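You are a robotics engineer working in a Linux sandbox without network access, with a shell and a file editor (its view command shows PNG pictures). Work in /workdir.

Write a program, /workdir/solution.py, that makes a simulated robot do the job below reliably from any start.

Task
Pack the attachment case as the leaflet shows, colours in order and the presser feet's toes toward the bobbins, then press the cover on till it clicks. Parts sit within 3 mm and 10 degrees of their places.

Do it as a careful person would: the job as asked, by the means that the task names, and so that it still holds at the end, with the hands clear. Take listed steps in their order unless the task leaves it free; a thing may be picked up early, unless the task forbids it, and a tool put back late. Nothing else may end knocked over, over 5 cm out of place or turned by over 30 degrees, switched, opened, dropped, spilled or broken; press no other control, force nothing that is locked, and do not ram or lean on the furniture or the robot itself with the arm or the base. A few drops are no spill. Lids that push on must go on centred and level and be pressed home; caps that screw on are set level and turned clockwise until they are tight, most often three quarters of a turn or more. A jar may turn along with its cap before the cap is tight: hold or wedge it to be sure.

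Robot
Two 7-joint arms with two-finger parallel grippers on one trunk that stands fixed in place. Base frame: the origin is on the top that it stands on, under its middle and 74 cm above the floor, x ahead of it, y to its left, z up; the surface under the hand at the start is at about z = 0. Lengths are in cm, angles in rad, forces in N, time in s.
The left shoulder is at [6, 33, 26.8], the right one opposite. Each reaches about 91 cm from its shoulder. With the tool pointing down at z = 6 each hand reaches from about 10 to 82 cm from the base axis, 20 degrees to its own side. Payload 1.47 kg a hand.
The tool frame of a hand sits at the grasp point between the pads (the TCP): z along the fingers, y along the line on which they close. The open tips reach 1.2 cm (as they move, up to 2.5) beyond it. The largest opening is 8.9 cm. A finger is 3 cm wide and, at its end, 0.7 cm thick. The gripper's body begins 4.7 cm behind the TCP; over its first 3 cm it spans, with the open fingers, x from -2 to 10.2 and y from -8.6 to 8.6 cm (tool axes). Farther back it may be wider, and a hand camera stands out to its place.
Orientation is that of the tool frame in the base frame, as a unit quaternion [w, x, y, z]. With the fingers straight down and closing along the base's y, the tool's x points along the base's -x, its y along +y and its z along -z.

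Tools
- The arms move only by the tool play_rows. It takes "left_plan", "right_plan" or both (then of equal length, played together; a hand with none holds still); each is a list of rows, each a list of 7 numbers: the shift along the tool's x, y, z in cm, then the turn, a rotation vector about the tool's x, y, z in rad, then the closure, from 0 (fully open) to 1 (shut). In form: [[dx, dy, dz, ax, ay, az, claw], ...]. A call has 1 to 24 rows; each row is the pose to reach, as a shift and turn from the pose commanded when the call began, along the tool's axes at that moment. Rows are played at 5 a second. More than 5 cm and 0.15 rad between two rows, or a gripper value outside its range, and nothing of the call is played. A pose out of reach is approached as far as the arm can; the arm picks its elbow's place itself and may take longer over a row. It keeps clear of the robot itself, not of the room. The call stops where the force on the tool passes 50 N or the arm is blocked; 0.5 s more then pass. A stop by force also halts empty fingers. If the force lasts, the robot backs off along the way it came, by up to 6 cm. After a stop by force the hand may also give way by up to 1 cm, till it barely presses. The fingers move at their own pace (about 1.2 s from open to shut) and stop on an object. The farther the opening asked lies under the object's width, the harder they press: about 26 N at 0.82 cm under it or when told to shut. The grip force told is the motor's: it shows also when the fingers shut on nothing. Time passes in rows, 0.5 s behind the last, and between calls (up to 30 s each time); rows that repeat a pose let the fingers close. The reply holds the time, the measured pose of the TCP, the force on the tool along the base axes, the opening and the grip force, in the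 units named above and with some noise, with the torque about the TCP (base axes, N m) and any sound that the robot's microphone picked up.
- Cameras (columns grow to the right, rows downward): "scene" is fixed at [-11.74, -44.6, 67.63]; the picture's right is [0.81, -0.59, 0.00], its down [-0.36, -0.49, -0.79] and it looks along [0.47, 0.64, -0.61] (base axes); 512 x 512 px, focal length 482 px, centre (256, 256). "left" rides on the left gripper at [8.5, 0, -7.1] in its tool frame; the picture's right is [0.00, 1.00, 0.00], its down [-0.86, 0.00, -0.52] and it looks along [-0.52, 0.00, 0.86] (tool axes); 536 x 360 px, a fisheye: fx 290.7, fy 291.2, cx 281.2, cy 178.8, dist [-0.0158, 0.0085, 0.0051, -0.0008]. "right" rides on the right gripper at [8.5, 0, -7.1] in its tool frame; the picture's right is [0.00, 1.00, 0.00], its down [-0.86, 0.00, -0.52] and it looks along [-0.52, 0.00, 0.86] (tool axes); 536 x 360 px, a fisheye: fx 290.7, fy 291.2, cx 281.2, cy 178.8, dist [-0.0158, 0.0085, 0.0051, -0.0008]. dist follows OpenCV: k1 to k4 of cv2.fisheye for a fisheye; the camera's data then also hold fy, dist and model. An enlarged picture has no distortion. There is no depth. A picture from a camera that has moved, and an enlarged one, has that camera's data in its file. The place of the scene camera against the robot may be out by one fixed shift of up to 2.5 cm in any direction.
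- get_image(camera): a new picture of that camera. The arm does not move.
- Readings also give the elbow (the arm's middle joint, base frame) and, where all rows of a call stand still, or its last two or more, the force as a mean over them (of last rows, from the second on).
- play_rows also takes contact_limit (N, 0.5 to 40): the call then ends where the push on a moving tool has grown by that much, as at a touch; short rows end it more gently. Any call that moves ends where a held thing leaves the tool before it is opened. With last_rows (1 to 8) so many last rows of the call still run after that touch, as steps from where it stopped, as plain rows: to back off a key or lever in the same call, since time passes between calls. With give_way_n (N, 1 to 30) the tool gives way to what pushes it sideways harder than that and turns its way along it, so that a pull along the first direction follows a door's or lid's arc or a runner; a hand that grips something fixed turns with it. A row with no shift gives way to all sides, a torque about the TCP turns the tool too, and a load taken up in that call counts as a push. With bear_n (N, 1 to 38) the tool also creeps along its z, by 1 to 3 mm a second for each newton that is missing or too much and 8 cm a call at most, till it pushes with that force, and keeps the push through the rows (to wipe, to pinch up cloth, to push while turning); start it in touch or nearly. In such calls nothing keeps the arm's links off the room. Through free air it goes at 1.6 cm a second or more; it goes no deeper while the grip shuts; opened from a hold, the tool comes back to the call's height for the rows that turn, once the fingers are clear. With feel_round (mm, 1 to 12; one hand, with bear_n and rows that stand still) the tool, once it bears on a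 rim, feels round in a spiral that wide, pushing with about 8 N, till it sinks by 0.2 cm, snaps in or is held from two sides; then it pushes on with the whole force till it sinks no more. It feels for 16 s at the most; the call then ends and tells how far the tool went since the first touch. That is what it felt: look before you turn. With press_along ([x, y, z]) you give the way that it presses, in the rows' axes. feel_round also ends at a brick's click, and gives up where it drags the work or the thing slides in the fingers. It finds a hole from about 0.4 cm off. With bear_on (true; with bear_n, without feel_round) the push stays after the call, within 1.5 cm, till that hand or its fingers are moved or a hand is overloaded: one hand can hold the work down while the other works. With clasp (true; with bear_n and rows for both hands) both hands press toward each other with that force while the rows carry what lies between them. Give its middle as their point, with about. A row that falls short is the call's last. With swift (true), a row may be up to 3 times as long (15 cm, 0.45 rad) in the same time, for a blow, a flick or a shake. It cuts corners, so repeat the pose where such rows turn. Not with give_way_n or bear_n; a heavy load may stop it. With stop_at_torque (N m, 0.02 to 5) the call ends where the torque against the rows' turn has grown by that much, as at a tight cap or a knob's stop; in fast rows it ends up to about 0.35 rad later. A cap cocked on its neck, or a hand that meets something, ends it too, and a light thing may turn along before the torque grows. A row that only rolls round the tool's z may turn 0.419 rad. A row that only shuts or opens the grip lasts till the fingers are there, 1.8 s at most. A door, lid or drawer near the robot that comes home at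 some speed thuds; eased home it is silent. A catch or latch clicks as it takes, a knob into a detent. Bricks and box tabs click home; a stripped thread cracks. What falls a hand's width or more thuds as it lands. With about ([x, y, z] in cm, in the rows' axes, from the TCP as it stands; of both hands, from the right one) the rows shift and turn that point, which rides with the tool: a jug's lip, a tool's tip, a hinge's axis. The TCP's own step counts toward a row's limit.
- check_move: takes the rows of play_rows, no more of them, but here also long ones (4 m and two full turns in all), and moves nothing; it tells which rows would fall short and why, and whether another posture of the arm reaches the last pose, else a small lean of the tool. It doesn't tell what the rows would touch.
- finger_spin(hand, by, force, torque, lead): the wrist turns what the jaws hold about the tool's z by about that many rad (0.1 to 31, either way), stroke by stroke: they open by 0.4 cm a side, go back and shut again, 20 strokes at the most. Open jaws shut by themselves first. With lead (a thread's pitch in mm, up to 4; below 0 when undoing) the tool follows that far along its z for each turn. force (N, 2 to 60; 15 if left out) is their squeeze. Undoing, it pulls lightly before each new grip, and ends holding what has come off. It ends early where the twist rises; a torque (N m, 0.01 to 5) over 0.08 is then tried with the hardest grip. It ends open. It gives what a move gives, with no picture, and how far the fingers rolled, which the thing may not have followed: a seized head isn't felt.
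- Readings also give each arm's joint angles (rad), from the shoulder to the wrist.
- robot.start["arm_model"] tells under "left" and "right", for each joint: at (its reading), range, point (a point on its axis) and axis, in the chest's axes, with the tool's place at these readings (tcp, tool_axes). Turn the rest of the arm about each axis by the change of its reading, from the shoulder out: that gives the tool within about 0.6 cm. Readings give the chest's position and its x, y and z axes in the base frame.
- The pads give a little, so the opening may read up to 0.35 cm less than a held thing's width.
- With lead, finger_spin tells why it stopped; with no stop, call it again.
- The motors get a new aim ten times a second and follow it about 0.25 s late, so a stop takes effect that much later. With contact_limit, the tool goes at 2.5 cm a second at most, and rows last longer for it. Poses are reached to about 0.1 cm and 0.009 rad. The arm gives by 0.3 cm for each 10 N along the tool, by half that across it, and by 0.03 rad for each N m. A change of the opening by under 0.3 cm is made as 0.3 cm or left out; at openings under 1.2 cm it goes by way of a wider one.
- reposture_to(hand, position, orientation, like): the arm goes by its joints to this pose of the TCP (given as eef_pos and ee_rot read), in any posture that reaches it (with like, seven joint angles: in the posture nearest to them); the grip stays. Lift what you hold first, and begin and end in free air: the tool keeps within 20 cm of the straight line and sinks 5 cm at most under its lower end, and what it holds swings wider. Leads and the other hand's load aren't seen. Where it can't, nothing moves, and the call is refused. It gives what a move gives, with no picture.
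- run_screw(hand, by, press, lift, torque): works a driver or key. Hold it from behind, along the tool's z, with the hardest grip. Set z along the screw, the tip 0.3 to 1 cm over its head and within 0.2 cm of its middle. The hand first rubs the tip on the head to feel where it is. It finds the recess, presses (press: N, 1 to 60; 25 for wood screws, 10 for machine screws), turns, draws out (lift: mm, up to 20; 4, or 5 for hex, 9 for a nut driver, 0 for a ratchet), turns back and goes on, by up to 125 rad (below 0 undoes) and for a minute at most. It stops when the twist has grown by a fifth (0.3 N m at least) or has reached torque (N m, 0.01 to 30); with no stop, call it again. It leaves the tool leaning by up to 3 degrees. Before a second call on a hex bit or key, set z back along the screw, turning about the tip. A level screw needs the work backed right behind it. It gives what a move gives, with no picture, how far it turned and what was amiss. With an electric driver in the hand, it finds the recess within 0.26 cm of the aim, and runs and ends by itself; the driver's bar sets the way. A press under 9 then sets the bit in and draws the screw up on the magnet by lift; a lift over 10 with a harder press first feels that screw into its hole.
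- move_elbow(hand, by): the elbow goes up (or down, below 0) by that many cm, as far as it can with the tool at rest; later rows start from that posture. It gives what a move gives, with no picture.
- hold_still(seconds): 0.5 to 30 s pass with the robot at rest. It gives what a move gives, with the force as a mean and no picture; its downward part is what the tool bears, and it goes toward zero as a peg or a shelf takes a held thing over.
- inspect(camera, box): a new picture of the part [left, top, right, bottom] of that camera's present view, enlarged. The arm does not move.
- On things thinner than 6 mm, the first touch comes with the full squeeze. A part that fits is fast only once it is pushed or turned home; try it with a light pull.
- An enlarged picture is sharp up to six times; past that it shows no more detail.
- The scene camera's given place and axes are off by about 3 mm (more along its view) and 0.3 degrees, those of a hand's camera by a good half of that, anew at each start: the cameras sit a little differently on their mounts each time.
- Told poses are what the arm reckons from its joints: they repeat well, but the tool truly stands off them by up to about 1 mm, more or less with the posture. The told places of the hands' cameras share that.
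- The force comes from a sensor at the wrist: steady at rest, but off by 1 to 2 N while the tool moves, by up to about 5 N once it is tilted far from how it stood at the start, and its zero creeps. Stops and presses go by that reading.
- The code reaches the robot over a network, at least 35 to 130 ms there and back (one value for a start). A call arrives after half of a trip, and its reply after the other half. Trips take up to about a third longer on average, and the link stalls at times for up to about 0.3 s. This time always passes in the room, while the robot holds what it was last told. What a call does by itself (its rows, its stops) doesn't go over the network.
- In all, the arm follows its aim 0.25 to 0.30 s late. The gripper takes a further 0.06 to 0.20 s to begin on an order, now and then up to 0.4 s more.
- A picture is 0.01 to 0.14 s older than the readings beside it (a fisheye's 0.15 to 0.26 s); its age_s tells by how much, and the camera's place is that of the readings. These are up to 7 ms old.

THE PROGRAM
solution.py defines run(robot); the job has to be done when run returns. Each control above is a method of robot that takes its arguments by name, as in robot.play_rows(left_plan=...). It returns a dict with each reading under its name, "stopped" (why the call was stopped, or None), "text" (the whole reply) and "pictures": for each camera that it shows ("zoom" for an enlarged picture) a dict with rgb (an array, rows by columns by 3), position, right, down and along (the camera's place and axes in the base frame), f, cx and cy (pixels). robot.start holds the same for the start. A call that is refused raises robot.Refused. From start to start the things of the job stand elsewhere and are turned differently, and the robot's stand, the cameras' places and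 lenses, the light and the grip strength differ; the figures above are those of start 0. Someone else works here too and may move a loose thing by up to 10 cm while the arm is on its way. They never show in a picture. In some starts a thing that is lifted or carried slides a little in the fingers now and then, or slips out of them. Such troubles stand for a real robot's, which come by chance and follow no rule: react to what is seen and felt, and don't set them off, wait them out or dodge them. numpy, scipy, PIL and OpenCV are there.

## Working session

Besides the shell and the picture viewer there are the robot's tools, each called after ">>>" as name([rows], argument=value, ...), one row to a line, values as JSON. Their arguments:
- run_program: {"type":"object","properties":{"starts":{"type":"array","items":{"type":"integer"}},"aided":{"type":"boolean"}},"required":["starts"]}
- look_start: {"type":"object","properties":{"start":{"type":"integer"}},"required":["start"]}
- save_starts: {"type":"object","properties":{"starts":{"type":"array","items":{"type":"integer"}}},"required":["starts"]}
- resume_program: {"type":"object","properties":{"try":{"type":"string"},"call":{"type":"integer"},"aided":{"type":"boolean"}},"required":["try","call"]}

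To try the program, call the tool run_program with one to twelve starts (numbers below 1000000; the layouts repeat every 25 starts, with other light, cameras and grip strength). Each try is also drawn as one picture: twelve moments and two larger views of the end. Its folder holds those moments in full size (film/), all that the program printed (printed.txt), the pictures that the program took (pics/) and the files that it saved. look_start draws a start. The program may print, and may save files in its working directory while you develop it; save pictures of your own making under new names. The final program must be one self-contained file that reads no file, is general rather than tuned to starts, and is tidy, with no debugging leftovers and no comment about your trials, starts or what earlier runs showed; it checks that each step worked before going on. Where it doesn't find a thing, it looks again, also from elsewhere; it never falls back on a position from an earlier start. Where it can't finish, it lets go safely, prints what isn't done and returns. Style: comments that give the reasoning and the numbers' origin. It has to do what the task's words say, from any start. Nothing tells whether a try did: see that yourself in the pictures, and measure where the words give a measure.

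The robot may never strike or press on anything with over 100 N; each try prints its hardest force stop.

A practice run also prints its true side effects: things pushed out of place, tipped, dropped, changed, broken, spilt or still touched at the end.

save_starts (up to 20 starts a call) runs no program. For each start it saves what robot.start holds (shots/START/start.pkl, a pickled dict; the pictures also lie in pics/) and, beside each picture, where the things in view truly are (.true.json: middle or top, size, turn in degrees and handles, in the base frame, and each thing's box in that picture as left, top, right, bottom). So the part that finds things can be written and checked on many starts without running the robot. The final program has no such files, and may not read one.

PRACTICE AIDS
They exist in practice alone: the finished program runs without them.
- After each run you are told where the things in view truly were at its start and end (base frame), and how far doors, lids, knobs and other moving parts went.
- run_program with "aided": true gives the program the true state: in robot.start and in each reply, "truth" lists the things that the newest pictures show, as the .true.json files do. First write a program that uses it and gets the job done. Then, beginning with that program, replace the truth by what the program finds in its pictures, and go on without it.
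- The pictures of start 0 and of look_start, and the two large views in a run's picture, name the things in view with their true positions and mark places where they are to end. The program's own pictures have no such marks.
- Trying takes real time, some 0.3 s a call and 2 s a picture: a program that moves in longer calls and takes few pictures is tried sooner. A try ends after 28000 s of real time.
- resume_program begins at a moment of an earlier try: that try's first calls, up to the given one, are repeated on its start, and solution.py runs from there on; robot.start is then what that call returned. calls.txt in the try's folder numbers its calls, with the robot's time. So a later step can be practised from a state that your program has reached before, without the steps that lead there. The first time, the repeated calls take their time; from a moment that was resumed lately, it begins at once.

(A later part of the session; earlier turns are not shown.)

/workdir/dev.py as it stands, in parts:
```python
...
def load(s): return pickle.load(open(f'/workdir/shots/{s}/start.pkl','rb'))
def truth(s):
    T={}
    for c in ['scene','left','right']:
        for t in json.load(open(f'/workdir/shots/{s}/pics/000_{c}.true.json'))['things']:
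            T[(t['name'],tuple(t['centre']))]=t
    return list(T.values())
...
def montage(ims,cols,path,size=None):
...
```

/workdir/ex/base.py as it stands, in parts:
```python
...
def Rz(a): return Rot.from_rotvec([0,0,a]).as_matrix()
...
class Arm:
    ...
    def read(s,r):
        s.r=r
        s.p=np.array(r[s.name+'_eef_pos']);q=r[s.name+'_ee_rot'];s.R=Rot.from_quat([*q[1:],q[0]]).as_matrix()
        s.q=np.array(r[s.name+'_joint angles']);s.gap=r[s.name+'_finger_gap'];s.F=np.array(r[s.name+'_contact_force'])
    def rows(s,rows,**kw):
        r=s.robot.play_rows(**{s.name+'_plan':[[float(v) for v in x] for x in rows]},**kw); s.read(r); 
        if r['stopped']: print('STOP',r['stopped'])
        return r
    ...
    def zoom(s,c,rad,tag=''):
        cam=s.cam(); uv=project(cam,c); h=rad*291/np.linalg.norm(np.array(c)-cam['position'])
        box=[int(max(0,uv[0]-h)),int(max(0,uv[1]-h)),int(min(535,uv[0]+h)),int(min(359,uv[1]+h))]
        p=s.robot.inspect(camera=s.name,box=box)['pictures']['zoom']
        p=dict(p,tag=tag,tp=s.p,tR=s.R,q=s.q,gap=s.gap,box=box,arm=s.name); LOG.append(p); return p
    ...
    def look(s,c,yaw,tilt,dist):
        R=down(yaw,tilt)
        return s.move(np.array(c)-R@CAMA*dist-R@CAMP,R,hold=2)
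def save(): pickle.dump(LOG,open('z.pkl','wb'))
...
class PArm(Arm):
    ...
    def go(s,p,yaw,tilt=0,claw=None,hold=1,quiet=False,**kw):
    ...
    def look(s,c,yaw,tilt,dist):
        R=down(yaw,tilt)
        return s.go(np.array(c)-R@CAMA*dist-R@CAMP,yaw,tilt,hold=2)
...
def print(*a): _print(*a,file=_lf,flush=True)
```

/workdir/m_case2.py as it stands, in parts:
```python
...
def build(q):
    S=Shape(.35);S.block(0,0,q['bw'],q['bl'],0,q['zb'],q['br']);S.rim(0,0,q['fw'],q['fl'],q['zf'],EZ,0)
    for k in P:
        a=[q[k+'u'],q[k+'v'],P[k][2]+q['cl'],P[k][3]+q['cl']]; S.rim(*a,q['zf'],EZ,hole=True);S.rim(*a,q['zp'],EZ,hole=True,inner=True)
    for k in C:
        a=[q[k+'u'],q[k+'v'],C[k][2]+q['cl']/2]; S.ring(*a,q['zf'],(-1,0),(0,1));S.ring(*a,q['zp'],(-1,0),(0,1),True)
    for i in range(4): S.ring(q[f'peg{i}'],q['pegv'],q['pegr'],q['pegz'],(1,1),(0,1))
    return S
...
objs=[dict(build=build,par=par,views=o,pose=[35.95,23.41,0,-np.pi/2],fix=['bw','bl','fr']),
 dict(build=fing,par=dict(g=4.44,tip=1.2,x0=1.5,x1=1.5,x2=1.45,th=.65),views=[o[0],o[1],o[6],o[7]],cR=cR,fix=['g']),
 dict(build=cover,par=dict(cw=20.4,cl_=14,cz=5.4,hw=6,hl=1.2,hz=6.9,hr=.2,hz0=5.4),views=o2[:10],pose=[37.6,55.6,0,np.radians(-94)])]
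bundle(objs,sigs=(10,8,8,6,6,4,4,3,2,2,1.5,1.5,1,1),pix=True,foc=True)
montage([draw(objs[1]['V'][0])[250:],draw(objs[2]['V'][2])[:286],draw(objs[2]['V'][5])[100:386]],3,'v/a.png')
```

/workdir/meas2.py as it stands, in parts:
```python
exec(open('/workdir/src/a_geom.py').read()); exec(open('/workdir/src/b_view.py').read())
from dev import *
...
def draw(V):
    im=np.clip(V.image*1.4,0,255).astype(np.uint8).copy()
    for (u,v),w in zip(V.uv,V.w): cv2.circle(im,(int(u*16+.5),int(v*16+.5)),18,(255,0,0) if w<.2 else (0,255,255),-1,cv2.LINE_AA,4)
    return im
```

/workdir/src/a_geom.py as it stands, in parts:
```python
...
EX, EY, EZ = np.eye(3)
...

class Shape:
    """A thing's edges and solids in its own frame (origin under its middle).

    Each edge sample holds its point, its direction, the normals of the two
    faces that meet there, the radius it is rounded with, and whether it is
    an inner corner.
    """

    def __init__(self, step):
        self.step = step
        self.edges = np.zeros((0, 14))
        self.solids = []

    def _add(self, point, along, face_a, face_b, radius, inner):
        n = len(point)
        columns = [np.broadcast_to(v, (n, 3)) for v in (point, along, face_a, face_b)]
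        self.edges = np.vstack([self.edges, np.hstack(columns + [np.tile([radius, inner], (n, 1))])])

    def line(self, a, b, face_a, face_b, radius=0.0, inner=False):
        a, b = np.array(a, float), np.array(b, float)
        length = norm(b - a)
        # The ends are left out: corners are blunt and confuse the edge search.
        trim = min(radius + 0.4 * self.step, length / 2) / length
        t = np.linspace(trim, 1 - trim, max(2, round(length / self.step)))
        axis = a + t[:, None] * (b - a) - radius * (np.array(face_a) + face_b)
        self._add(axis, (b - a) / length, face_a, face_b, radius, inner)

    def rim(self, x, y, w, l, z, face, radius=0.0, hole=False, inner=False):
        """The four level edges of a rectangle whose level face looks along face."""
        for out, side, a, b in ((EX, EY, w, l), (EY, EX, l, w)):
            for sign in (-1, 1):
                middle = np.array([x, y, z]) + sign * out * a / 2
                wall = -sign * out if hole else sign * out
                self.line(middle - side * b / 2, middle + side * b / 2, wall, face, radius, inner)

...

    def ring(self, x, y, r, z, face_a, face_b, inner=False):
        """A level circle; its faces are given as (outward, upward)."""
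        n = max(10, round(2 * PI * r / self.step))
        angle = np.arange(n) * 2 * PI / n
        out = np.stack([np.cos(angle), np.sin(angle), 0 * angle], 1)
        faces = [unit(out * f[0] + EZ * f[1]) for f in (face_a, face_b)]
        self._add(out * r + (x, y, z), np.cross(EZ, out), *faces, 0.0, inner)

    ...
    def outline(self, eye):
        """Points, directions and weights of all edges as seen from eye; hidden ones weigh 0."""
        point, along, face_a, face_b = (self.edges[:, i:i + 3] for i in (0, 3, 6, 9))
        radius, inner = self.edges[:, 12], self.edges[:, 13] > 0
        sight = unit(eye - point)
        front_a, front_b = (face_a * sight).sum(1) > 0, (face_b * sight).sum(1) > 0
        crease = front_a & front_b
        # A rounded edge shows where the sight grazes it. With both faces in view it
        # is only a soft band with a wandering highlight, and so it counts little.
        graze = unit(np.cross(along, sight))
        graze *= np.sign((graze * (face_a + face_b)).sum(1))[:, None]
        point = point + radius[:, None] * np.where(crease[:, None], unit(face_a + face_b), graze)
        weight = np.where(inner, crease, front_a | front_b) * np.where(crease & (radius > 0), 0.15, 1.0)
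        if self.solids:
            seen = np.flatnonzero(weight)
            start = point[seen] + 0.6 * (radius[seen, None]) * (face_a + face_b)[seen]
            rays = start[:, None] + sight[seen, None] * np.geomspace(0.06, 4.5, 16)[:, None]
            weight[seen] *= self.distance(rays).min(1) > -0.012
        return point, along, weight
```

View /workdir/v/a.png

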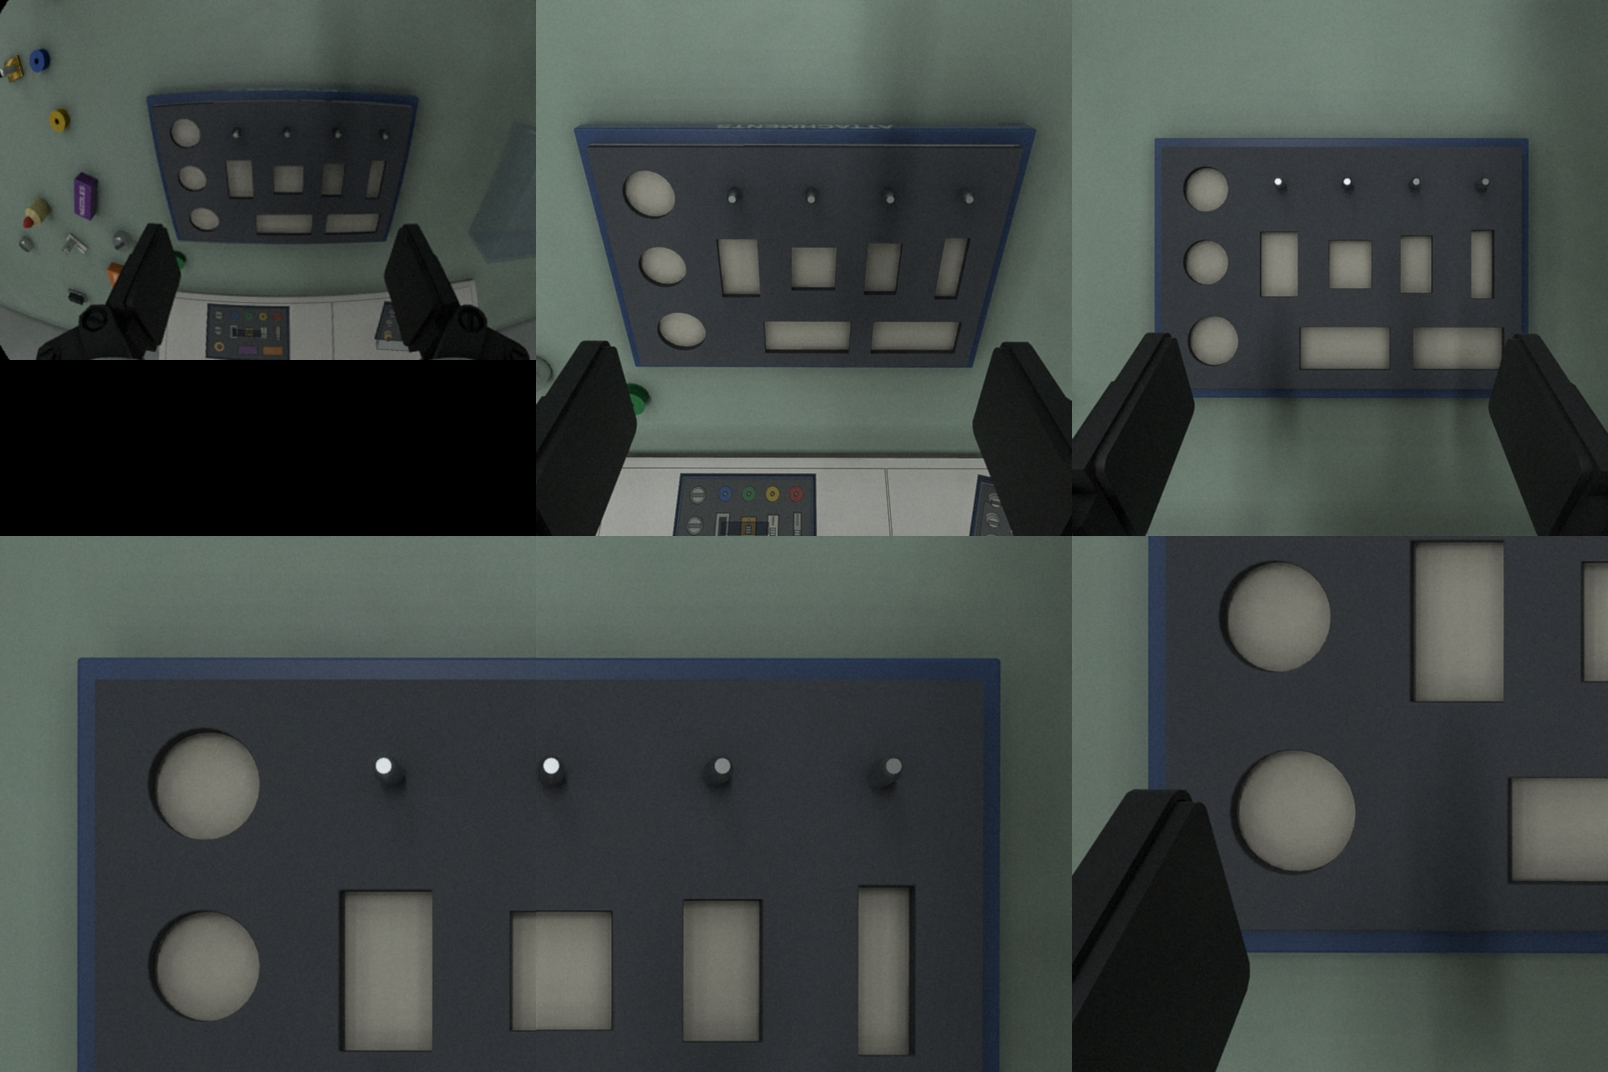

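```bash
cd /workdir; python - <<'E'
s=open('src/a_geom.py').read()
s=s.replace('''    Each edge sample holds its point, its direction, the normals of the two
    faces that meet there, the radius it is rounded with, and whether it is
    an inner corner.
''','''    Each edge sample holds its point, its direction, the normals of the two
    faces that meet there, the radius it is rounded with, and two weights:
    for when it shows as an outline (one face in view) and as a crease (both).
''')
s=s.replace("np.zeros((0, 14))","np.zeros((0, 15))")
s=s.replace("def _add(self, point, along, face_a, face_b, radius, inner):","def _add(self, point, along, face_a, face_b, radius, shows):")
s=s.replace("np.tile([radius, inner], (n, 1))","np.tile([radius, *shows], (n, 1))")
s=s.replace("radius=0.0, inner=False):\n        a, b","radius=0.0, shows=SOFT):\n        a, b")
s=s.replace("face_a, face_b, radius, inner)","face_a, face_b, radius, shows)")
s=s.replace("hole=False, inner=False):","hole=False, shows=SOFT):")
s=s.replace("wall, face, radius, inner)","wall, face, radius, shows)")
s=s.replace("face_a, face_b, inner=False):","face_a, face_b, shows=SHARP):")
s=s.replace("*faces, 0.0, inner)","*faces, 0.0, shows)")
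s=s.replace("radius, inner = self.edges[:, 12], self.edges[:, 13] > 0","radius, as_outline, as_crease = self.edges[:, 12:].T")
s=s.replace('''        # A rounded edge shows where the sight grazes it. With both faces in view it
        # is only a soft band with a wandering highlight, and so it counts little.
''','''        # A rounded outline lies where the sight grazes it.
''')
s=s.replace("weight = np.where(inner, crease, front_a | front_b) * np.where(crease & (radius > 0), 0.15, 1.0)","weight = crease * as_crease + (front_a ^ front_b) * as_outline")
s=s.replace('''class Shape:''','''# Weights of an edge as an outline and as a crease. A rounded crease is only a soft
# band with a wandering highlight; an inner corner can never be an outline.
SHARP, SOFT, OUTLINE, INNER = (1, 1), (1, 0.15), (1, 0), (0, 1)


class Shape:''')
open('src/a_geom.py','w').write(s)
s=open('m_case2.py').read()
s=s.replace("S.rim(*a,q['zf'],EZ,hole=True);S.rim(*a,q['zp'],EZ,hole=True,inner=True)","S.rim(*a,q['zf'],EZ,hole=True,shows=OUTLINE);S.rim(*a,q['zp'],EZ,hole=True,shows=INNER)")
s=s.replace("S.ring(*a,q['zf'],(-1,0),(0,1));S.ring(*a,q['zp'],(-1,0),(0,1),True)","S.ring(*a,q['zf'],(-1,0),(0,1),OUTLINE);S.ring(*a,q['zp'],(-1,0),(0,1),INNER)")
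s=s.replace("S.rim(0,0,q['fw'],q['fl'],q['zf'],EZ,0)","S.rim(0,0,q['fw'],q['fl'],q['zf'],EZ,0,shows=OUTLINE)")
s=s.replace("montage([draw(objs[1]['V'][0])[250:],draw(objs[2]['V'][2])[:286],draw(objs[2]['V'][5])[100:386]],3,'v/a.png')","montage([draw(objs[0]['V'][i]) for i in (0,3,7)]+[draw(objs[2]['V'][i]) for i in (0,2,5)],3,'v/a.png')")
open('m_case2.py','w').write(s)
E
time python m_case2.py
```

```text
res [0.33 0.25 0.29 0.28 0.36 0.35 0.27 0.29 0.28 0.4  0.28 0.39 0.69 0.93
 1.01 0.24 0.14 0.31 0.31 0.35 0.22 0.31 0.24 0.43 0.35]
pix=0.085; zb=0.992; zf=1.562; zp=1.222; br=0.121; fw=19.612; fl=13.178; pegz=2.498; pegr=0.156; pegv=-4.490; cl=0.112; zipu=-7.710; zipv=-0.194; glu=-4.121; glv=-0.194; hemu=-0.538; hemv=-0.189; seamu=3.366; seamv=-0.190; n1u=-6.418; n1v=4.400; n2u=-0.239; n2v=4.403; oilu=6.969; oilv=4.012; c1u=7.372; c1v=-0.284; c2u=7.376; c2v=-4.284; peg0=-7.511; peg1=-3.920; peg2=-0.325; peg3=3.280; pose00=35.949; pose01=23.419; pose02=0.016; pose03=-1.572; tip=1.093; x0=1.432; x1=1.549; x2=1.560; th=0.745; cw=20.162; cl_=13.851; cz=5.175; hw=6.886; hl=1.577; hz=7.003; hr=0.291; hz0=5.227; pose20=37.540; pose21=55.505; pose22=-0.033; pose23=-1.640
m0_0=0.0375; m0_1=0.0892; m0_2=0.3660; m0_3=0.0023; m0_4=-0.0054; m0_5=-0.0007; m0_f=-0.0002
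dp rms 0.017501676139068334
real	0m7.198s
user	0m11.632s
sys	0m0.244s
```

View /workdir/v/a.png

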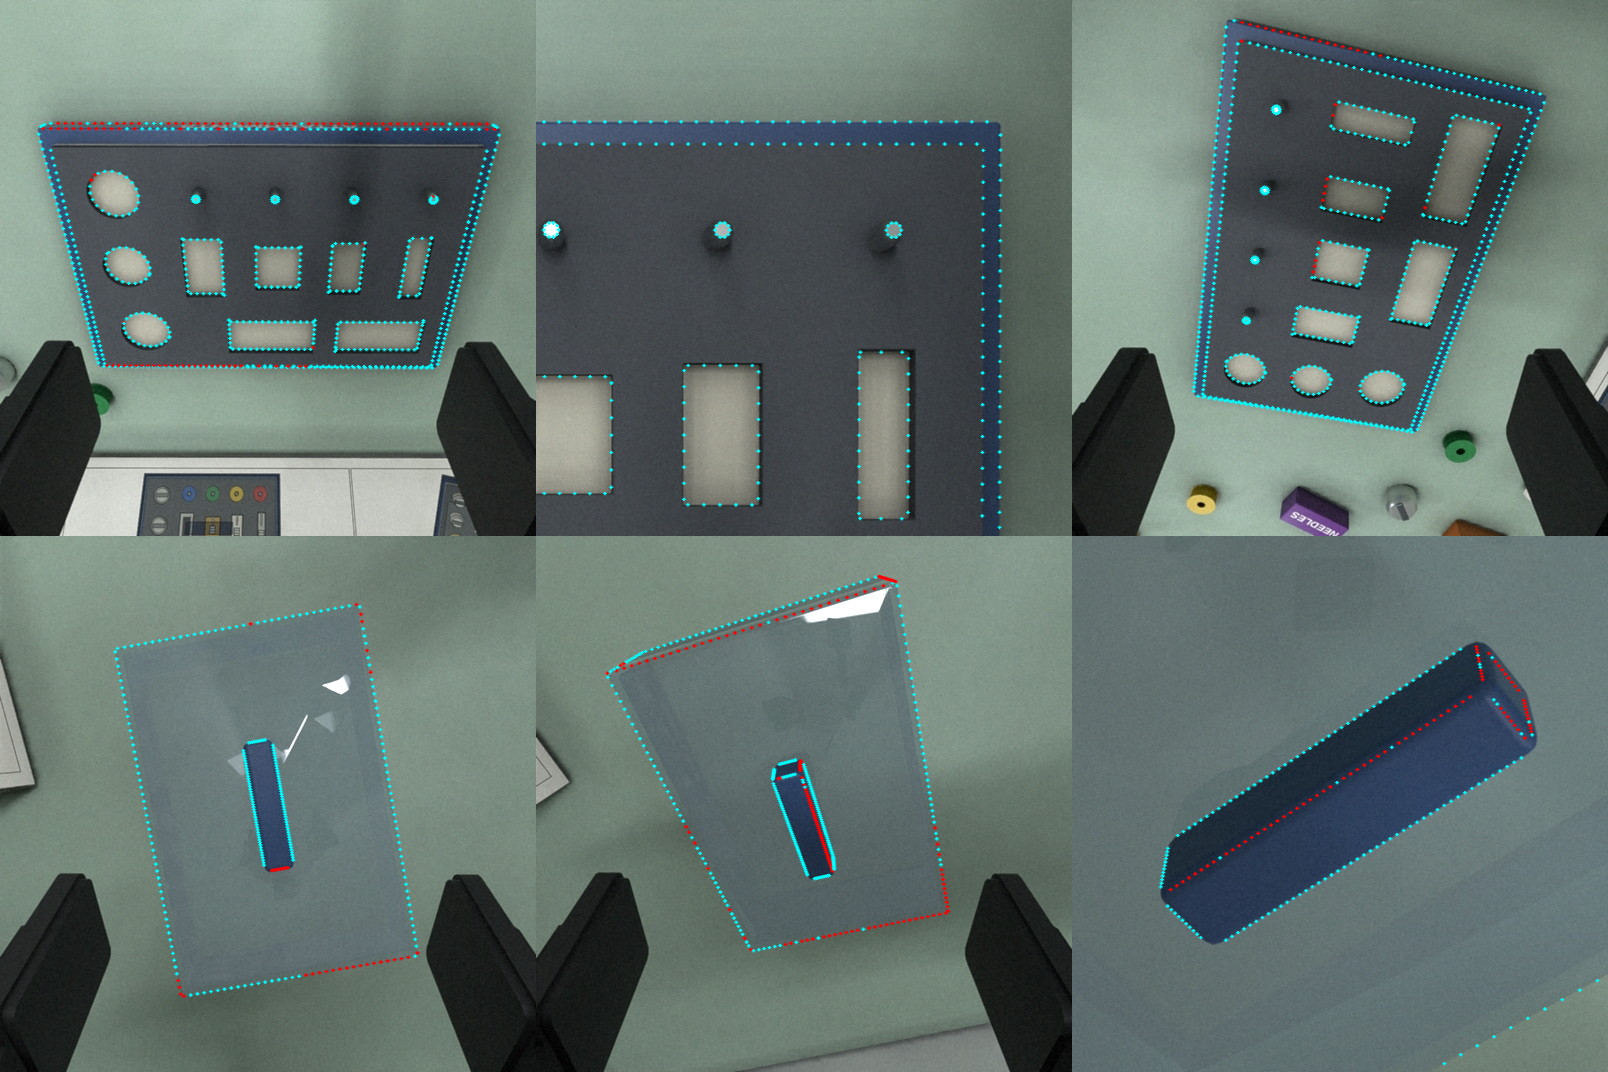

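```bash
cd /workdir; python -c "
from dev import *
for t in truth(0): print(t)
" | cut -c1-260
cat > ex/e6.py <<'E'
def tip(gap):
    y=3.5465-(8.89-gap)/2
    return 1.24+np.sqrt(5.5**2-y*y)-4.204
def claw(g): return float(np.clip(1-g/8.9,0,1))
def near(robot,name,xy):
    return min([t for t in robot.start['truth'] if t['name']==name],key=lambda t:np.hypot(t['centre'][0]-xy[0],t['centre'][1]-xy[1]))
def fine(A,p,yaw):
    A.go(np.array(p)+[0,0,.5],yaw+.03,quiet=True,hold=0); A.go(p,yaw,quiet=True,hold=2)
def probe(A,depth):
    n=int(depth/.1)
    r=A.rows([[0,0,.1*k,0,0,0,A.claw] for k in range(1,n+1)],contact_limit=2.5)
    return A.p[2]
def run(robot):
    A=PArm(robot,'left')
    case=np.array([35.95,23.42])
    jobs=[('needle pack',(38.4,3.2),(0,0),np.pi*0,2.2,.55,(-.2,4.4),1.23,True),
          ('plastic bobbin',(29.9,2.7),(0,0),0,2.1,.2,(-3.9,-4.5),1.57,True),
          ('hemming foot',(24,-2.8),(0,.39),0,1.0,.9,(-.5,-.2),1.23,False),
          ('zip foot',(17,4.8),(0,.98),np.pi/2,.8,.9,(-7.7,-.2),1.23,False),
          ('gliding foot',(46,-2.3),(0,.65),0,1.0,.9,(-4.1,-.2),1.23,False),
          ('bobbin case',(44.3,5.8),(0,0),0,2.3,.55,(7.4,-.3),1.23,False),
          ('seam guide',(58.2,-9.1),(0,0),np.pi/2,1.2,.65,(3.4,-.2),1.23,False),
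          ('oil bottle',(40.4,-5.6),(0,0),0,2.6,.7,(7,4),1.23,False)]
    for name,xy,off,rel,w,tz,uv,z0,scan in jobs:
        t=near(robot,name,xy); y0=np.radians(t['yaw'])
        if name in('plastic bobbin','oil bottle'): y0=-np.pi/2
        c=np.array([*t['centre'][:2],0])+Rz(y0)@[*off,0]
        az=A.az(c)
        best=None
        for r in (rel,rel+np.pi):
            a=az+(y0+r-az)%(2*np.pi); b=A.az(case)+(-np.pi/2+r-A.az(case))%(2*np.pi)
            cost=max(abs(a-az-np.pi),abs(b-A.az(case)-np.pi))
            if best is None or cost<best[0]: best=(cost,a,b)
        _,a,b=best
        A.go(c+[0,0,12],a,claw=claw(w+1.4))
        A.go(c+[0,0,6],a); A.zoom(c+[0,0,1],3,name+' pre')
        fine(A,c+[0,0,tz+tip(w)],a)
        r=A.rows([[0,0,0,0,0,0,claw(w-.8)]]*3);A.claw=claw(w-.8);print(name,'gap',A.gap,r['left_grip_force'],A.F)
        A.zoom(c+[0,0,.7],2.6,name+' grip')
        A.go(c+[0,0,9],a)
        d=np.array([*case,0])+Rz(-np.pi/2)@[uv[0]+off[0],uv[1]+off[1],0]
        A.go(d+[0,0,9+1.5],b)
        zf=z0+tz+tip(w); zh=zf+(1.5 if 'plastic' in name else .9)
        fine(A,d+[0,0,zh+1],b)
        A.zoom(d+[0,0,zh+1-tip(w)-tz+.5],2.8,name+' high');A.zoom(d+[0,0,1.5],12,name+' wide')
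        fine(A,d+[0,0,zh],b)
        A.zoom(d+[0,0,zh-tip(w)-tz+.5],2.8,name+' low')
        if scan:
            for ax in (0,1):
                for o in (-.3,-.2,-.15,-.1,-.05,0,.05,.1,.15,.2,.3):
                    p=d+[0,0,zh];p[ax]+=o
                    fine(A,p,b);z=probe(A,zh-zf+.4);print(name,ax,o,'sunk to',round(z-zf,2),np.round(A.p[:2]-d[:2],2),A.F,A.gap)
                    A.go(A.p+[0,0,1.2],b,quiet=True)
            fine(A,d+[0,0,zh],b);A.zoom(d+[0,0,zh-tip(w)-tz+.5],2.8,name+' low2')
        z=probe(A,zh-zf+.4);print(name,'sunk to',round(z-zf,2),A.F)
        A.zoom(d+[0,0,2],2.8,name+' down')
        A.claw=claw(w+.6);A.rows([[0,0,0,0,0,0,A.claw]]*2)
        A.go(A.p+[0,0,3],b,quiet=True);A.zoom(d+[0,0,2],2.8,name+' after')
        A.go(A.p+[0,0,5],b,quiet=True)
    A.look([36,23.5,1.5],np.pi,.54,24);A.zoom([36,23.5,1.5],12,'all')
    save()
E
cat ex/base.py ex/e6.py > solution.py
```

```text
{'name': 'plastic bobbin', 'centre': [36.2, -18.1, 0.5], 'size': [2.1, 2.1, 0.9], 'yaw': 48.0, 'tilt': 0, 'foot_top_z': [0.0, 0.9], 'box': [297, 44, 317, 64]}
{'name': 'plastic bobbin', 'centre': [29.9, 2.7, 0.5], 'size': [2.1, 2.1, 0.9], 'yaw': 133.0, 'tilt': 0, 'foot_top_z': [0.0, 0.9], 'box': [461, 12, 483, 35]}
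{'name': 'plastic bobbin', 'centre': [46.7, 11.9, 0.5], 'size': [2.1, 2.1, 0.9], 'yaw': -155.0, 'tilt': 0, 'foot_top_z': [0.0, 0.9], 'box': [489, 139, 504, 155]}
{'name': 'plastic bobbin', 'centre': [24.0, 1.7, 0.5], 'size': [2.1, 2.1, 0.9], 'yaw': 100.0, 'tilt': 0, 'foot_top_z': [0.0, 0.9], 'box': [456, -36, 483, -10]}
{'name': 'bobbin case', 'centre': [44.3, 5.8, 0.7], 'size': [2.3, 2.3, 1.4], 'yaw': 122.0, 'tilt': 0, 'foot_top_z': [0.0, 1.4], 'box': [463, 121, 481, 140]}
{'name': 'bobbin case', 'centre': [47.4, -13.8, 0.7], 'size': [2.3, 2.3, 1.4], 'yaw': -128.0, 'tilt': 0, 'foot_top_z': [0.0, 1.4], 'box': [329, 136, 348, 156]}
{'name': 'zip foot', 'centre': [17.0, 4.8, 1.2], 'size': [1.1, 3.6, 2.4], 'yaw': -97.0, 'tilt': 0, 'foot_top_z': [0.0, 2.4], 'box': [469, -87, 510, -43]}
{'name': 'gliding foot', 'centre': [46.0, -2.3, 1.2], 'size': [1.6, 3.0, 2.4], 'yaw': 130.0, 'tilt': 0, 'foot_top_z': [0.0, 2.4], 'box': [411, 125, 430, 149]}
{'name': 'hemming foot', 'centre': [24.0, -2.8, 1.2], 'size': [2.2, 2.5, 2.4], 'yaw': 7.0, 'tilt': 0, 'foot_top_z': [0.0, 2.4], 'box': [423, -45, 460, -16]}
{'name': 'needle pack', 'centre': [51.3, 2.5, 0.8], 'size': [4.8, 2.2, 1.5], 'yaw': -14.0, 'tilt': 0, 'foot_top_z': [0.0, 1.5], 'box': [428, 156, 457, 192]}
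{'name': 'needle pack', 'centre': [38.4, 3.2, 0.8], 'size': [4.8, 2.2, 1.5], 'yaw': 155.0, 'tilt': 0, 'foot_top_z': [0.0, 1.5], 'box': [446, 64, 488, 111]}
{'name': 'oil bottle', 'centre': [40.4, -5.6, 2.1], 'size': [2.6, 2.6, 4.2], 'yaw': -32.0, 'tilt': 0, 'foot_top_z': [0.0, 4.2], 'box': [395, 84, 423, 112]}
{'name': 'seam guide', 'centre': [58.2, -9.1, 0.8], 'size': [1.9, 3.4, 1.6], 'yaw': -10.0, 'tilt': 0, 'foot_top_z': [0.0, 1.6], 'box': [349, 205, 373, 222]}
{'name': 'clear cover', 'centre': [37.6, 55.6, 3.5], 'size': [20.4, 14.0, 6.9], 'yaw': -94.0, 'tilt': 0, 'foot_top_z': [0.0, 6.9], 'box': [595, 113, 611, 152]}
{'name': 'attachment case', 'centre': [36.0, 23.5, 1.3], 'size': [21.0, 14.6, 2.5], 'yaw': -90.0, 'tilt': 0, 'foot_top_z': [0.0, 2.5], 'box': [488, 18, 610, 144]}
{'name': 'case leaflet', 'centre': [62.3, 29.6, 13.3], 'size': [42.0, 19.3, 26.5], 'yaw': -90.0, 'tilt': 0, 'foot_top_z': [0.0, 26.5], 'box': [405, 180, 612, 409]}
```

>>> run_program(starts=[0], aided=true)

```text
start 0: the program ran to its end; ended at 421 s after 364 calls; force stops 0; side effects: none; picture: runs/010_start0/film.png
truly, at the start (base frame, cm): plastic bobbin middle [36.2, -18.1, 0.5], turned 48.0 degrees; plastic bobbin middle [29.9, 2.7, 0.5], turned 133.0 degrees; plastic bobbin middle [46.7, 11.9, 0.5], turned -155.0 degrees; plastic bobbin middle [24.0, 1.7, 0.5], turned 100.0 degrees; bobbin case middle [44.3, 5.8, 0.7], turned 122.0 degrees; bobbin case middle [47.4, -13.8, 0.7], turned -128.0 degrees; zip foot middle [17.0, 4.8, 1.2], turned -97.0 degrees; gliding foot middle [46.0, -2.3, 1.2], turned 130.0 degrees; hemming foot middle [24.0, -2.8, 1.2], turned 7.0 degrees; needle pack middle [51.3, 2.5, 0.8], turned -14.0 degrees; needle pack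 middle [38.4, 3.2, 0.8], turned 155.0 degrees; oil bottle middle [40.4, -5.6, 2.1], turned -32.0 degrees; seam guide middle [58.2, -9.1, 0.8], turned -10.0 degrees; clear cover middle [37.6, 55.6, 3.5], turned -94.0 degrees; attachment case middle [36.0, 23.5, 1.3], turned -90.0 degrees; case leaflet middle [62.3, 29.6, 13.3], turned -90.0 degrees
truly, at the end (base frame, cm): plastic bobbin middle [36.2, -18.1, 0.5], turned 48.0 degrees; plastic bobbin middle [31.5, 27.4, 2.1], turned 95.0 degrees; plastic bobbin middle [46.7, 11.9, 0.5], turned -155.0 degrees; plastic bobbin middle [24.0, 1.7, 0.5], turned 100.0 degrees; bobbin case middle [35.6, 16.2, 1.9], turned -90.0 degrees; bobbin case middle [47.4, -13.8, 0.7], turned -128.0 degrees; zip foot middle [35.7, 31.2, 2.4], turned -89.0 degrees; gliding foot middle [35.8, 27.6, 2.4], turned -90.0 degrees; hemming foot middle [35.8, 24.0, 2.4], turned -90.0 degrees; needle pack middle [51.3, 2.5, 0.8], turned -14.0 degrees; needle pack middle [40.4, 23.7, 2.0], turned -90.0 degrees; oil bottle middle [39.9, 16.4, 3.3], turned -32.0 degrees; seam guide middle [35.7, 20.0, 2.0], turned -90.0 degrees; clear cover middle [37.6, 55.6, 3.5], turned -94.0 degrees; attachment case middle [36.0, 23.5, 1.3], turned -90.0 degrees; case leaflet middle [62.3, 29.6, 13.3], turned -90.0 degrees
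```

```bash
cd /workdir; grep -v "^left go" runs/010_start0/log.txt; python -c "
from dev import *
o=pickle.load(open('runs/010_start0/z.pkl','rb'))
sel=[p for p in o if p['tag'].split()[-1] in('high','low','down')]
print([p['tag'] for p in sel])
montage([np.clip(p['rgb']*1.5,0,255).astype(np.uint8) for p in sel],6,'v/a.png',(330,330))
"
```

```text
needle pack gap 2.2 22.6 [-0.3  0.1  0.1]
STOP stopped in row 7 (left hand): the force on the tool changed by as much as was asked; the commanded pose now lies on the row's line, as far along as the tool got
needle pack 0 -0.3 sunk to 0.35 [-0.31  0.02] [ 0.1 -0.2  0. ] 2.2
STOP stopped in row 2 (left hand): the held thing left the tool; the commanded pose is now the measured one
STOP stopped in row 2 (left hand): the force on the tool changed by as much as was asked; the commanded pose now lies on the row's line, as far along as the tool got
needle pack 0 -0.2 sunk to 0.92 [-0.16 -0.02] [-0.2  0.1  0.4] 1.4
STOP stopped in row 3 (left hand): the force on the tool changed by as much as was asked; the commanded pose now lies on the row's line, as far along as the tool got
needle pack 0 -0.15 sunk to 0.94 [-0.19  0.01] [-0.3  0.   0.8] 1.4
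STOP stopped in row 4 (left hand): the force on the tool changed by as much as was asked; the commanded pose now lies on the row's line, as far along as the tool got
needle pack 0 -0.1 sunk to 0.94 [-0.04 -0.06] [-0.1 -0.1  0.1] 1.4
STOP stopped in row 3 (left hand): the force on the tool changed by as much as was asked; the commanded pose now lies on the row's line, as far along as the tool got
needle pack 0 -0.05 sunk to 0.92 [-0.01  0.04] [-0.3  0.1  0.4] 1.4
STOP stopped in row 3 (left hand): the force on the tool changed by as much as was asked; the commanded pose now lies on the row's line, as far along as the tool got
needle pack 0 0 sunk to 0.92 [ 0.02 -0.01] [-0.2  0.1  0.8] 1.4
STOP stopped in row 2 (left hand): the force on the tool changed by as much as was asked; the commanded pose now lies on the row's line, as far along as the tool got
needle pack 0 0.05 sunk to 0.92 [ 0.05 -0.06] [-0.5  0.   0.4] 1.4
STOP stopped in row 3 (left hand): the force on the tool changed by as much as was asked; the commanded pose now lies on the row's line, as far along as the tool got
needle pack 0 0.1 sunk to 0.92 [0.13 0.  ] [-0.2 -0.2  0.4] 1.4
STOP stopped in row 2 (left hand): the force on the tool changed by as much as was asked; the commanded pose now lies on the row's line, as far along as the tool got
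needle pack 0 0.15 sunk to 0.92 [ 0.24 -0.06] [-0.4  0.2  0.1] 1.4
STOP stopped in row 2 (left hand): the force on the tool changed by as much as was asked; the commanded pose now lies on the row's line, as far along as the tool got
needle pack 0 0.2 sunk to 0.94 [ 0.3  -0.06] [-0.5  0.   0.4] 1.4
STOP stopped in row 3 (left hand): the force on the tool changed by as much as was asked; the commanded pose now lies on the row's line, as far along as the tool got
needle pack 0 0.3 sunk to 0.92 [0.35 0.03] [-0.5 -0.1  1. ] 1.4
STOP stopped in row 3 (left hand): the force on the tool changed by as much as was asked; the commanded pose now lies on the row's line, as far along as the tool got
needle pack 1 -0.3 sunk to 0.91 [ 0.05 -0.29] [-0.2 -0.1  0.9] 1.4
STOP stopped in row 2 (left hand): the force on the tool changed by as much as was asked; the commanded pose now lies on the row's line, as far along as the tool got
needle pack 1 -0.2 sunk to 0.94 [ 0.06 -0.26] [-0.2 -0.2  0.4] 1.4
STOP stopped in row 2 (left hand): the force on the tool changed by as much as was asked; the commanded pose now lies on the row's line, as far along as the tool got
needle pack 1 -0.15 sunk to 0.92 [ 0.02 -0.2 ] [-0.5  0.   0.5] 1.4
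STOP stopped in row 3 (left hand): the force on the tool changed by as much as was asked; the commanded pose now lies on the row's line, as far along as the tool got
needle pack 1 -0.1 sunk to 0.94 [-0.01 -0.16] [-0.3  0.   0.4] 1.4
STOP stopped in row 3 (left hand): the force on the tool changed by as much as was asked; the commanded pose now lies on the row's line, as far along as the tool got
needle pack 1 -0.05 sunk to 0.91 [ 0.   -0.16] [-0.3  0.4  0.4] 1.4
STOP stopped in row 2 (left hand): the force on the tool changed by as much as was asked; the commanded pose now lies on the row's line, as far along as the tool got
needle pack 1 0 sunk to 0.93 [-0.01  0.  ] [-0.5  0.1  0.9] 1.4
STOP stopped in row 2 (left hand): the force on the tool changed by as much as was asked; the commanded pose now lies on the row's line, as far along as the tool got
needle pack 1 0.05 sunk to 0.91 [0.06 0.01] [-0.6 -0.1  0.3] 1.4
STOP stopped in row 3 (left hand): the force on the tool changed by as much as was asked; the commanded pose now lies on the row's line, as far along as the tool got
needle pack 1 0.1 sunk to 0.96 [0.12 0.12] [-0.3 -0.1  0.4] 1.4
STOP stopped in row 3 (left hand): the force on the tool changed by as much as was asked; the commanded pose now lies on the row's line, as far along as the tool got
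needle pack 1 0.15 sunk to 0.93 [0.05 0.08] [-0.2 -0.3  0.2] 1.4
STOP stopped in row 2 (left hand): the force on the tool changed by as much as was asked; the commanded pose now lies on the row's line, as far along as the tool got
needle pack 1 0.2 sunk to 0.93 [-0.01  0.16] [-0.1 -0.2  0.5] 1.4
STOP stopped in row 2 (left hand): the force on the tool changed by as much as was asked; the commanded pose now lies on the row's line, as far along as the tool got
needle pack 1 0.3 sunk to 0.93 [0.02 0.22] [-0.3 -0.3  0.2] 1.4
STOP stopped in row 2 (left hand): the force on the tool changed by as much as was asked; the commanded pose now lies on the row's line, as far along as the tool got
needle pack sunk to 0.91 [-0.3  0.1  0.5]
plastic bobbin gap 2.08 23.0 [-0.1 -0.1  0.1]
STOP stopped in row 7 (left hand): the force on the tool changed by as much as was asked; the commanded pose now lies on the row's line, as far along as the tool got
plastic bobbin 0 -0.3 sunk to 0.99 [-0.24  0.  ] [-0.5 -0.3  0.5] 2.08
STOP stopped in row 7 (left hand): the force on the tool changed by as much as was asked; the commanded pose now lies on the row's line, as far along as the tool got
plastic bobbin 0 -0.2 sunk to 1.0 [-0.2  -0.07] [-0.6 -0.1  0.5] 2.08
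STOP stopped in row 7 (left hand): the force on the tool changed by as much as was asked; the commanded pose now lies on the row's line, as far along as the tool got
plastic bobbin 0 -0.15 sunk to 0.93 [-0.08 -0.03] [1.2 0.2 0.9] 2.08
STOP stopped in row 9 (left hand): the force on the tool changed by as much as was asked; the commanded pose now lies on the row's line, as far along as the tool got
plastic bobbin 0 -0.1 sunk to 0.79 [-0.   -0.01] [-0.3  0.6  0.4] 2.08
STOP stopped in row 9 (left hand): the force on the tool changed by as much as was asked; the commanded pose now lies on the row's line, as far along as the tool got
plastic bobbin 0 -0.05 sunk to 0.78 [0.03 0.03] [0.1 0.1 0.2] 2.08
STOP stopped in row 12 (left hand): the force on the tool changed by as much as was asked; the commanded pose now lies on the row's line, as far along as the tool got
plastic bobbin 0 0 sunk to 0.5 [-0.    0.03] [0.  0.1 0.2] 2.08
STOP stopped in row 16 (left hand): the force on the tool changed by as much as was asked; the commanded pose now lies on the row's line, as far along as the tool got
plastic bobbin 0 0.05 sunk to 0.1 [0.01 0.03] [-0.6 -0.4  0. ] 2.08
STOP stopped in row 8 (left hand): the force on the tool changed by as much as was asked; the commanded pose now lies on the row's line, as far along as the tool got
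plastic bobbin 0 0.1 sunk to 0.88 [ 0.11 -0.05] [-0.4 -0.2  0.1] 2.08
STOP stopped in row 17 (left hand): the force on the tool changed by as much as was asked; the commanded pose now lies on the row's line, as far along as the tool got
plastic bobbin 0 0.15 sunk to 0.11 [0.08 0.02] [-0.8 -0.4  0.3] 2.08
STOP stopped in row 8 (left hand): the force on the tool changed by as much as was asked; the commanded pose now lies on the row's line, as far along as the tool got
plastic bobbin 0 0.2 sunk to 0.9 [0.17 0.03] [-0.6 -0.4  0.2] 2.08
STOP stopped in row 8 (left hand): the force on the tool changed by as much as was asked; the commanded pose now lies on the row's line, as far along as the tool got
plastic bobbin 0 0.3 sunk to 0.99 [ 0.33 -0.01] [-0.4 -0.3  0.2] 2.08
STOP stopped in row 7 (left hand): the force on the tool changed by as much as was asked; the commanded pose now lies on the row's line, as far along as the tool got
plastic bobbin 1 -0.3 sunk to 1.0 [ 0.01 -0.25] [-0.6 -0.3  0.5] 2.08
STOP stopped in row 8 (left hand): the force on the tool changed by as much as was asked; the commanded pose now lies on the row's line, as far along as the tool got
plastic bobbin 1 -0.2 sunk to 0.88 [ 0.03 -0.11] [-0.4 -0.1 -0.1] 2.08
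STOP stopped in row 7 (left hand): the force on the tool changed by as much as was asked; the commanded pose now lies on the row's line, as far along as the tool got
plastic bobbin 1 -0.15 sunk to 0.97 [ 0.03 -0.17] [-0.2  0.1  0. ] 2.08
STOP stopped in row 3 (left hand): the held thing left the tool; the commanded pose is now the measured one
STOP stopped in row 6 (left hand): the force on the tool changed by as much as was asked; the commanded pose now lies on the row's line, as far along as the tool got
plastic bobbin 1 -0.1 sunk to 1.2 [ 0.13 -0.12] [0.4 0.1 0. ] 1.27
STOP stopped in row 7 (left hand): the force on the tool changed by as much as was asked; the commanded pose now lies on the row's line, as far along as the tool got
plastic bobbin 1 -0.05 sunk to 1.09 [ 0.14 -0.04] [1.2 0.6 0.4] 1.27
STOP stopped in row 10 (left hand): the force on the tool changed by as much as was asked; the commanded pose now lies on the row's line, as far along as the tool got
plastic bobbin 1 0 sunk to 0.75 [0.06 0.02] [-0.5 -0.2  0.3] 1.24
STOP stopped in row 10 (left hand): the force on the tool changed by as much as was asked; the commanded pose now lies on the row's line, as far along as the tool got
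plastic bobbin 1 0.05 sunk to 0.72 [0.05 0.06] [-0.8 -0.4  0.2] 1.24
STOP stopped in row 10 (left hand): the force on the tool changed by as much as was asked; the commanded pose now lies on the row's line, as far along as the tool got
plastic bobbin 1 0.1 sunk to 0.72 [0.05 0.08] [-0.7 -0.3  0.2] 1.24
STOP stopped in row 11 (left hand): the force on the tool changed by as much as was asked; the commanded pose now lies on the row's line, as far along as the tool got
plastic bobbin 1 0.15 sunk to 0.72 [0.08 0.14] [-0.4 -0.5 -0.5] 1.24
STOP stopped in row 10 (left hand): the force on the tool changed by as much as was asked; the commanded pose now lies on the row's line, as far along as the tool got
plastic bobbin 1 0.2 sunk to 0.74 [0.07 0.14] [-0.8 -0.6 -0.5] 1.24
STOP stopped in row 9 (left hand): the force on the tool changed by as much as was asked; the commanded pose now lies on the row's line, as far along as the tool got
plastic bobbin 1 0.3 sunk to 0.73 [-0.    0.33] [-0.9 -0.4 -0.2] 1.24
STOP stopped in row 10 (left hand): the force on the tool changed by as much as was asked; the commanded pose now lies on the row's line, as far along as the tool got
plastic bobbin sunk to 0.72 [-0.6 -0.4 -0.2]
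hemming foot gap 0.99 22.1 [-0.5 -0.2 -0.1]
STOP stopped in row 6 (left hand): the force on the tool changed by as much as was asked; the commanded pose now lies on the row's line, as far along as the tool got
hemming foot sunk to 0.5 [-0.8  0.   0. ]
zip foot gap 0.81 25.6 [-0.4 -0.3 -0.2]
STOP stopped in row 8 (left hand): the force on the tool changed by as much as was asked; the commanded pose now lies on the row's line, as far along as the tool got
zip foot sunk to 0.33 [-0.6 -0.1 -0.2]
gliding foot gap 0.99 21.6 [-0.6 -0.3  0.2]
STOP stopped in row 12 (left hand): the force on the tool changed by as much as was asked; the commanded pose now lies on the row's line, as far along as the tool got
gliding foot sunk to -0.1 [-0.7 -0.3  0.6]
bobbin case gap 2.29 20.1 [-0.4 -0.3  0.1]
STOP stopped in row 8 (left hand): the force on the tool changed by as much as was asked; the commanded pose now lies on the row's line, as far along as the tool got
bobbin case sunk to 0.3 [-0.9 -0.3  0.2]
seam guide gap 1.21 21.9 [-0.7 -0.3 -0.4]
STOP stopped in row 11 (left hand): the force on the tool changed by as much as was asked; the commanded pose now lies on the row's line, as far along as the tool got
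seam guide sunk to 0.02 [-0.5 -0.6  0.5]
oil bottle gap 2.6 20.4 [-0.9 -0.4  0.1]
STOP stopped in row 12 (left hand): the force on the tool changed by as much as was asked; the commanded pose now lies on the row's line, as far along as the tool got
oil bottle sunk to -0.04 [-0.9 -0.7  0. ]
['needle pack high', 'needle pack low', 'needle pack down', 'plastic bobbin high', 'plastic bobbin low', 'plastic bobbin down', 'hemming foot high', 'hemming foot low', 'hemming foot down', 'zip foot high', 'zip foot low', 'zip foot down', 'gliding foot high', 'gliding foot low', 'gliding foot down', 'bobbin case high', 'bobbin case low', 'bobbin case down', 'seam guide high', 'seam guide low', 'seam guide down', 'oil bottle high', 'oil bottle low', 'oil bottle down']
```

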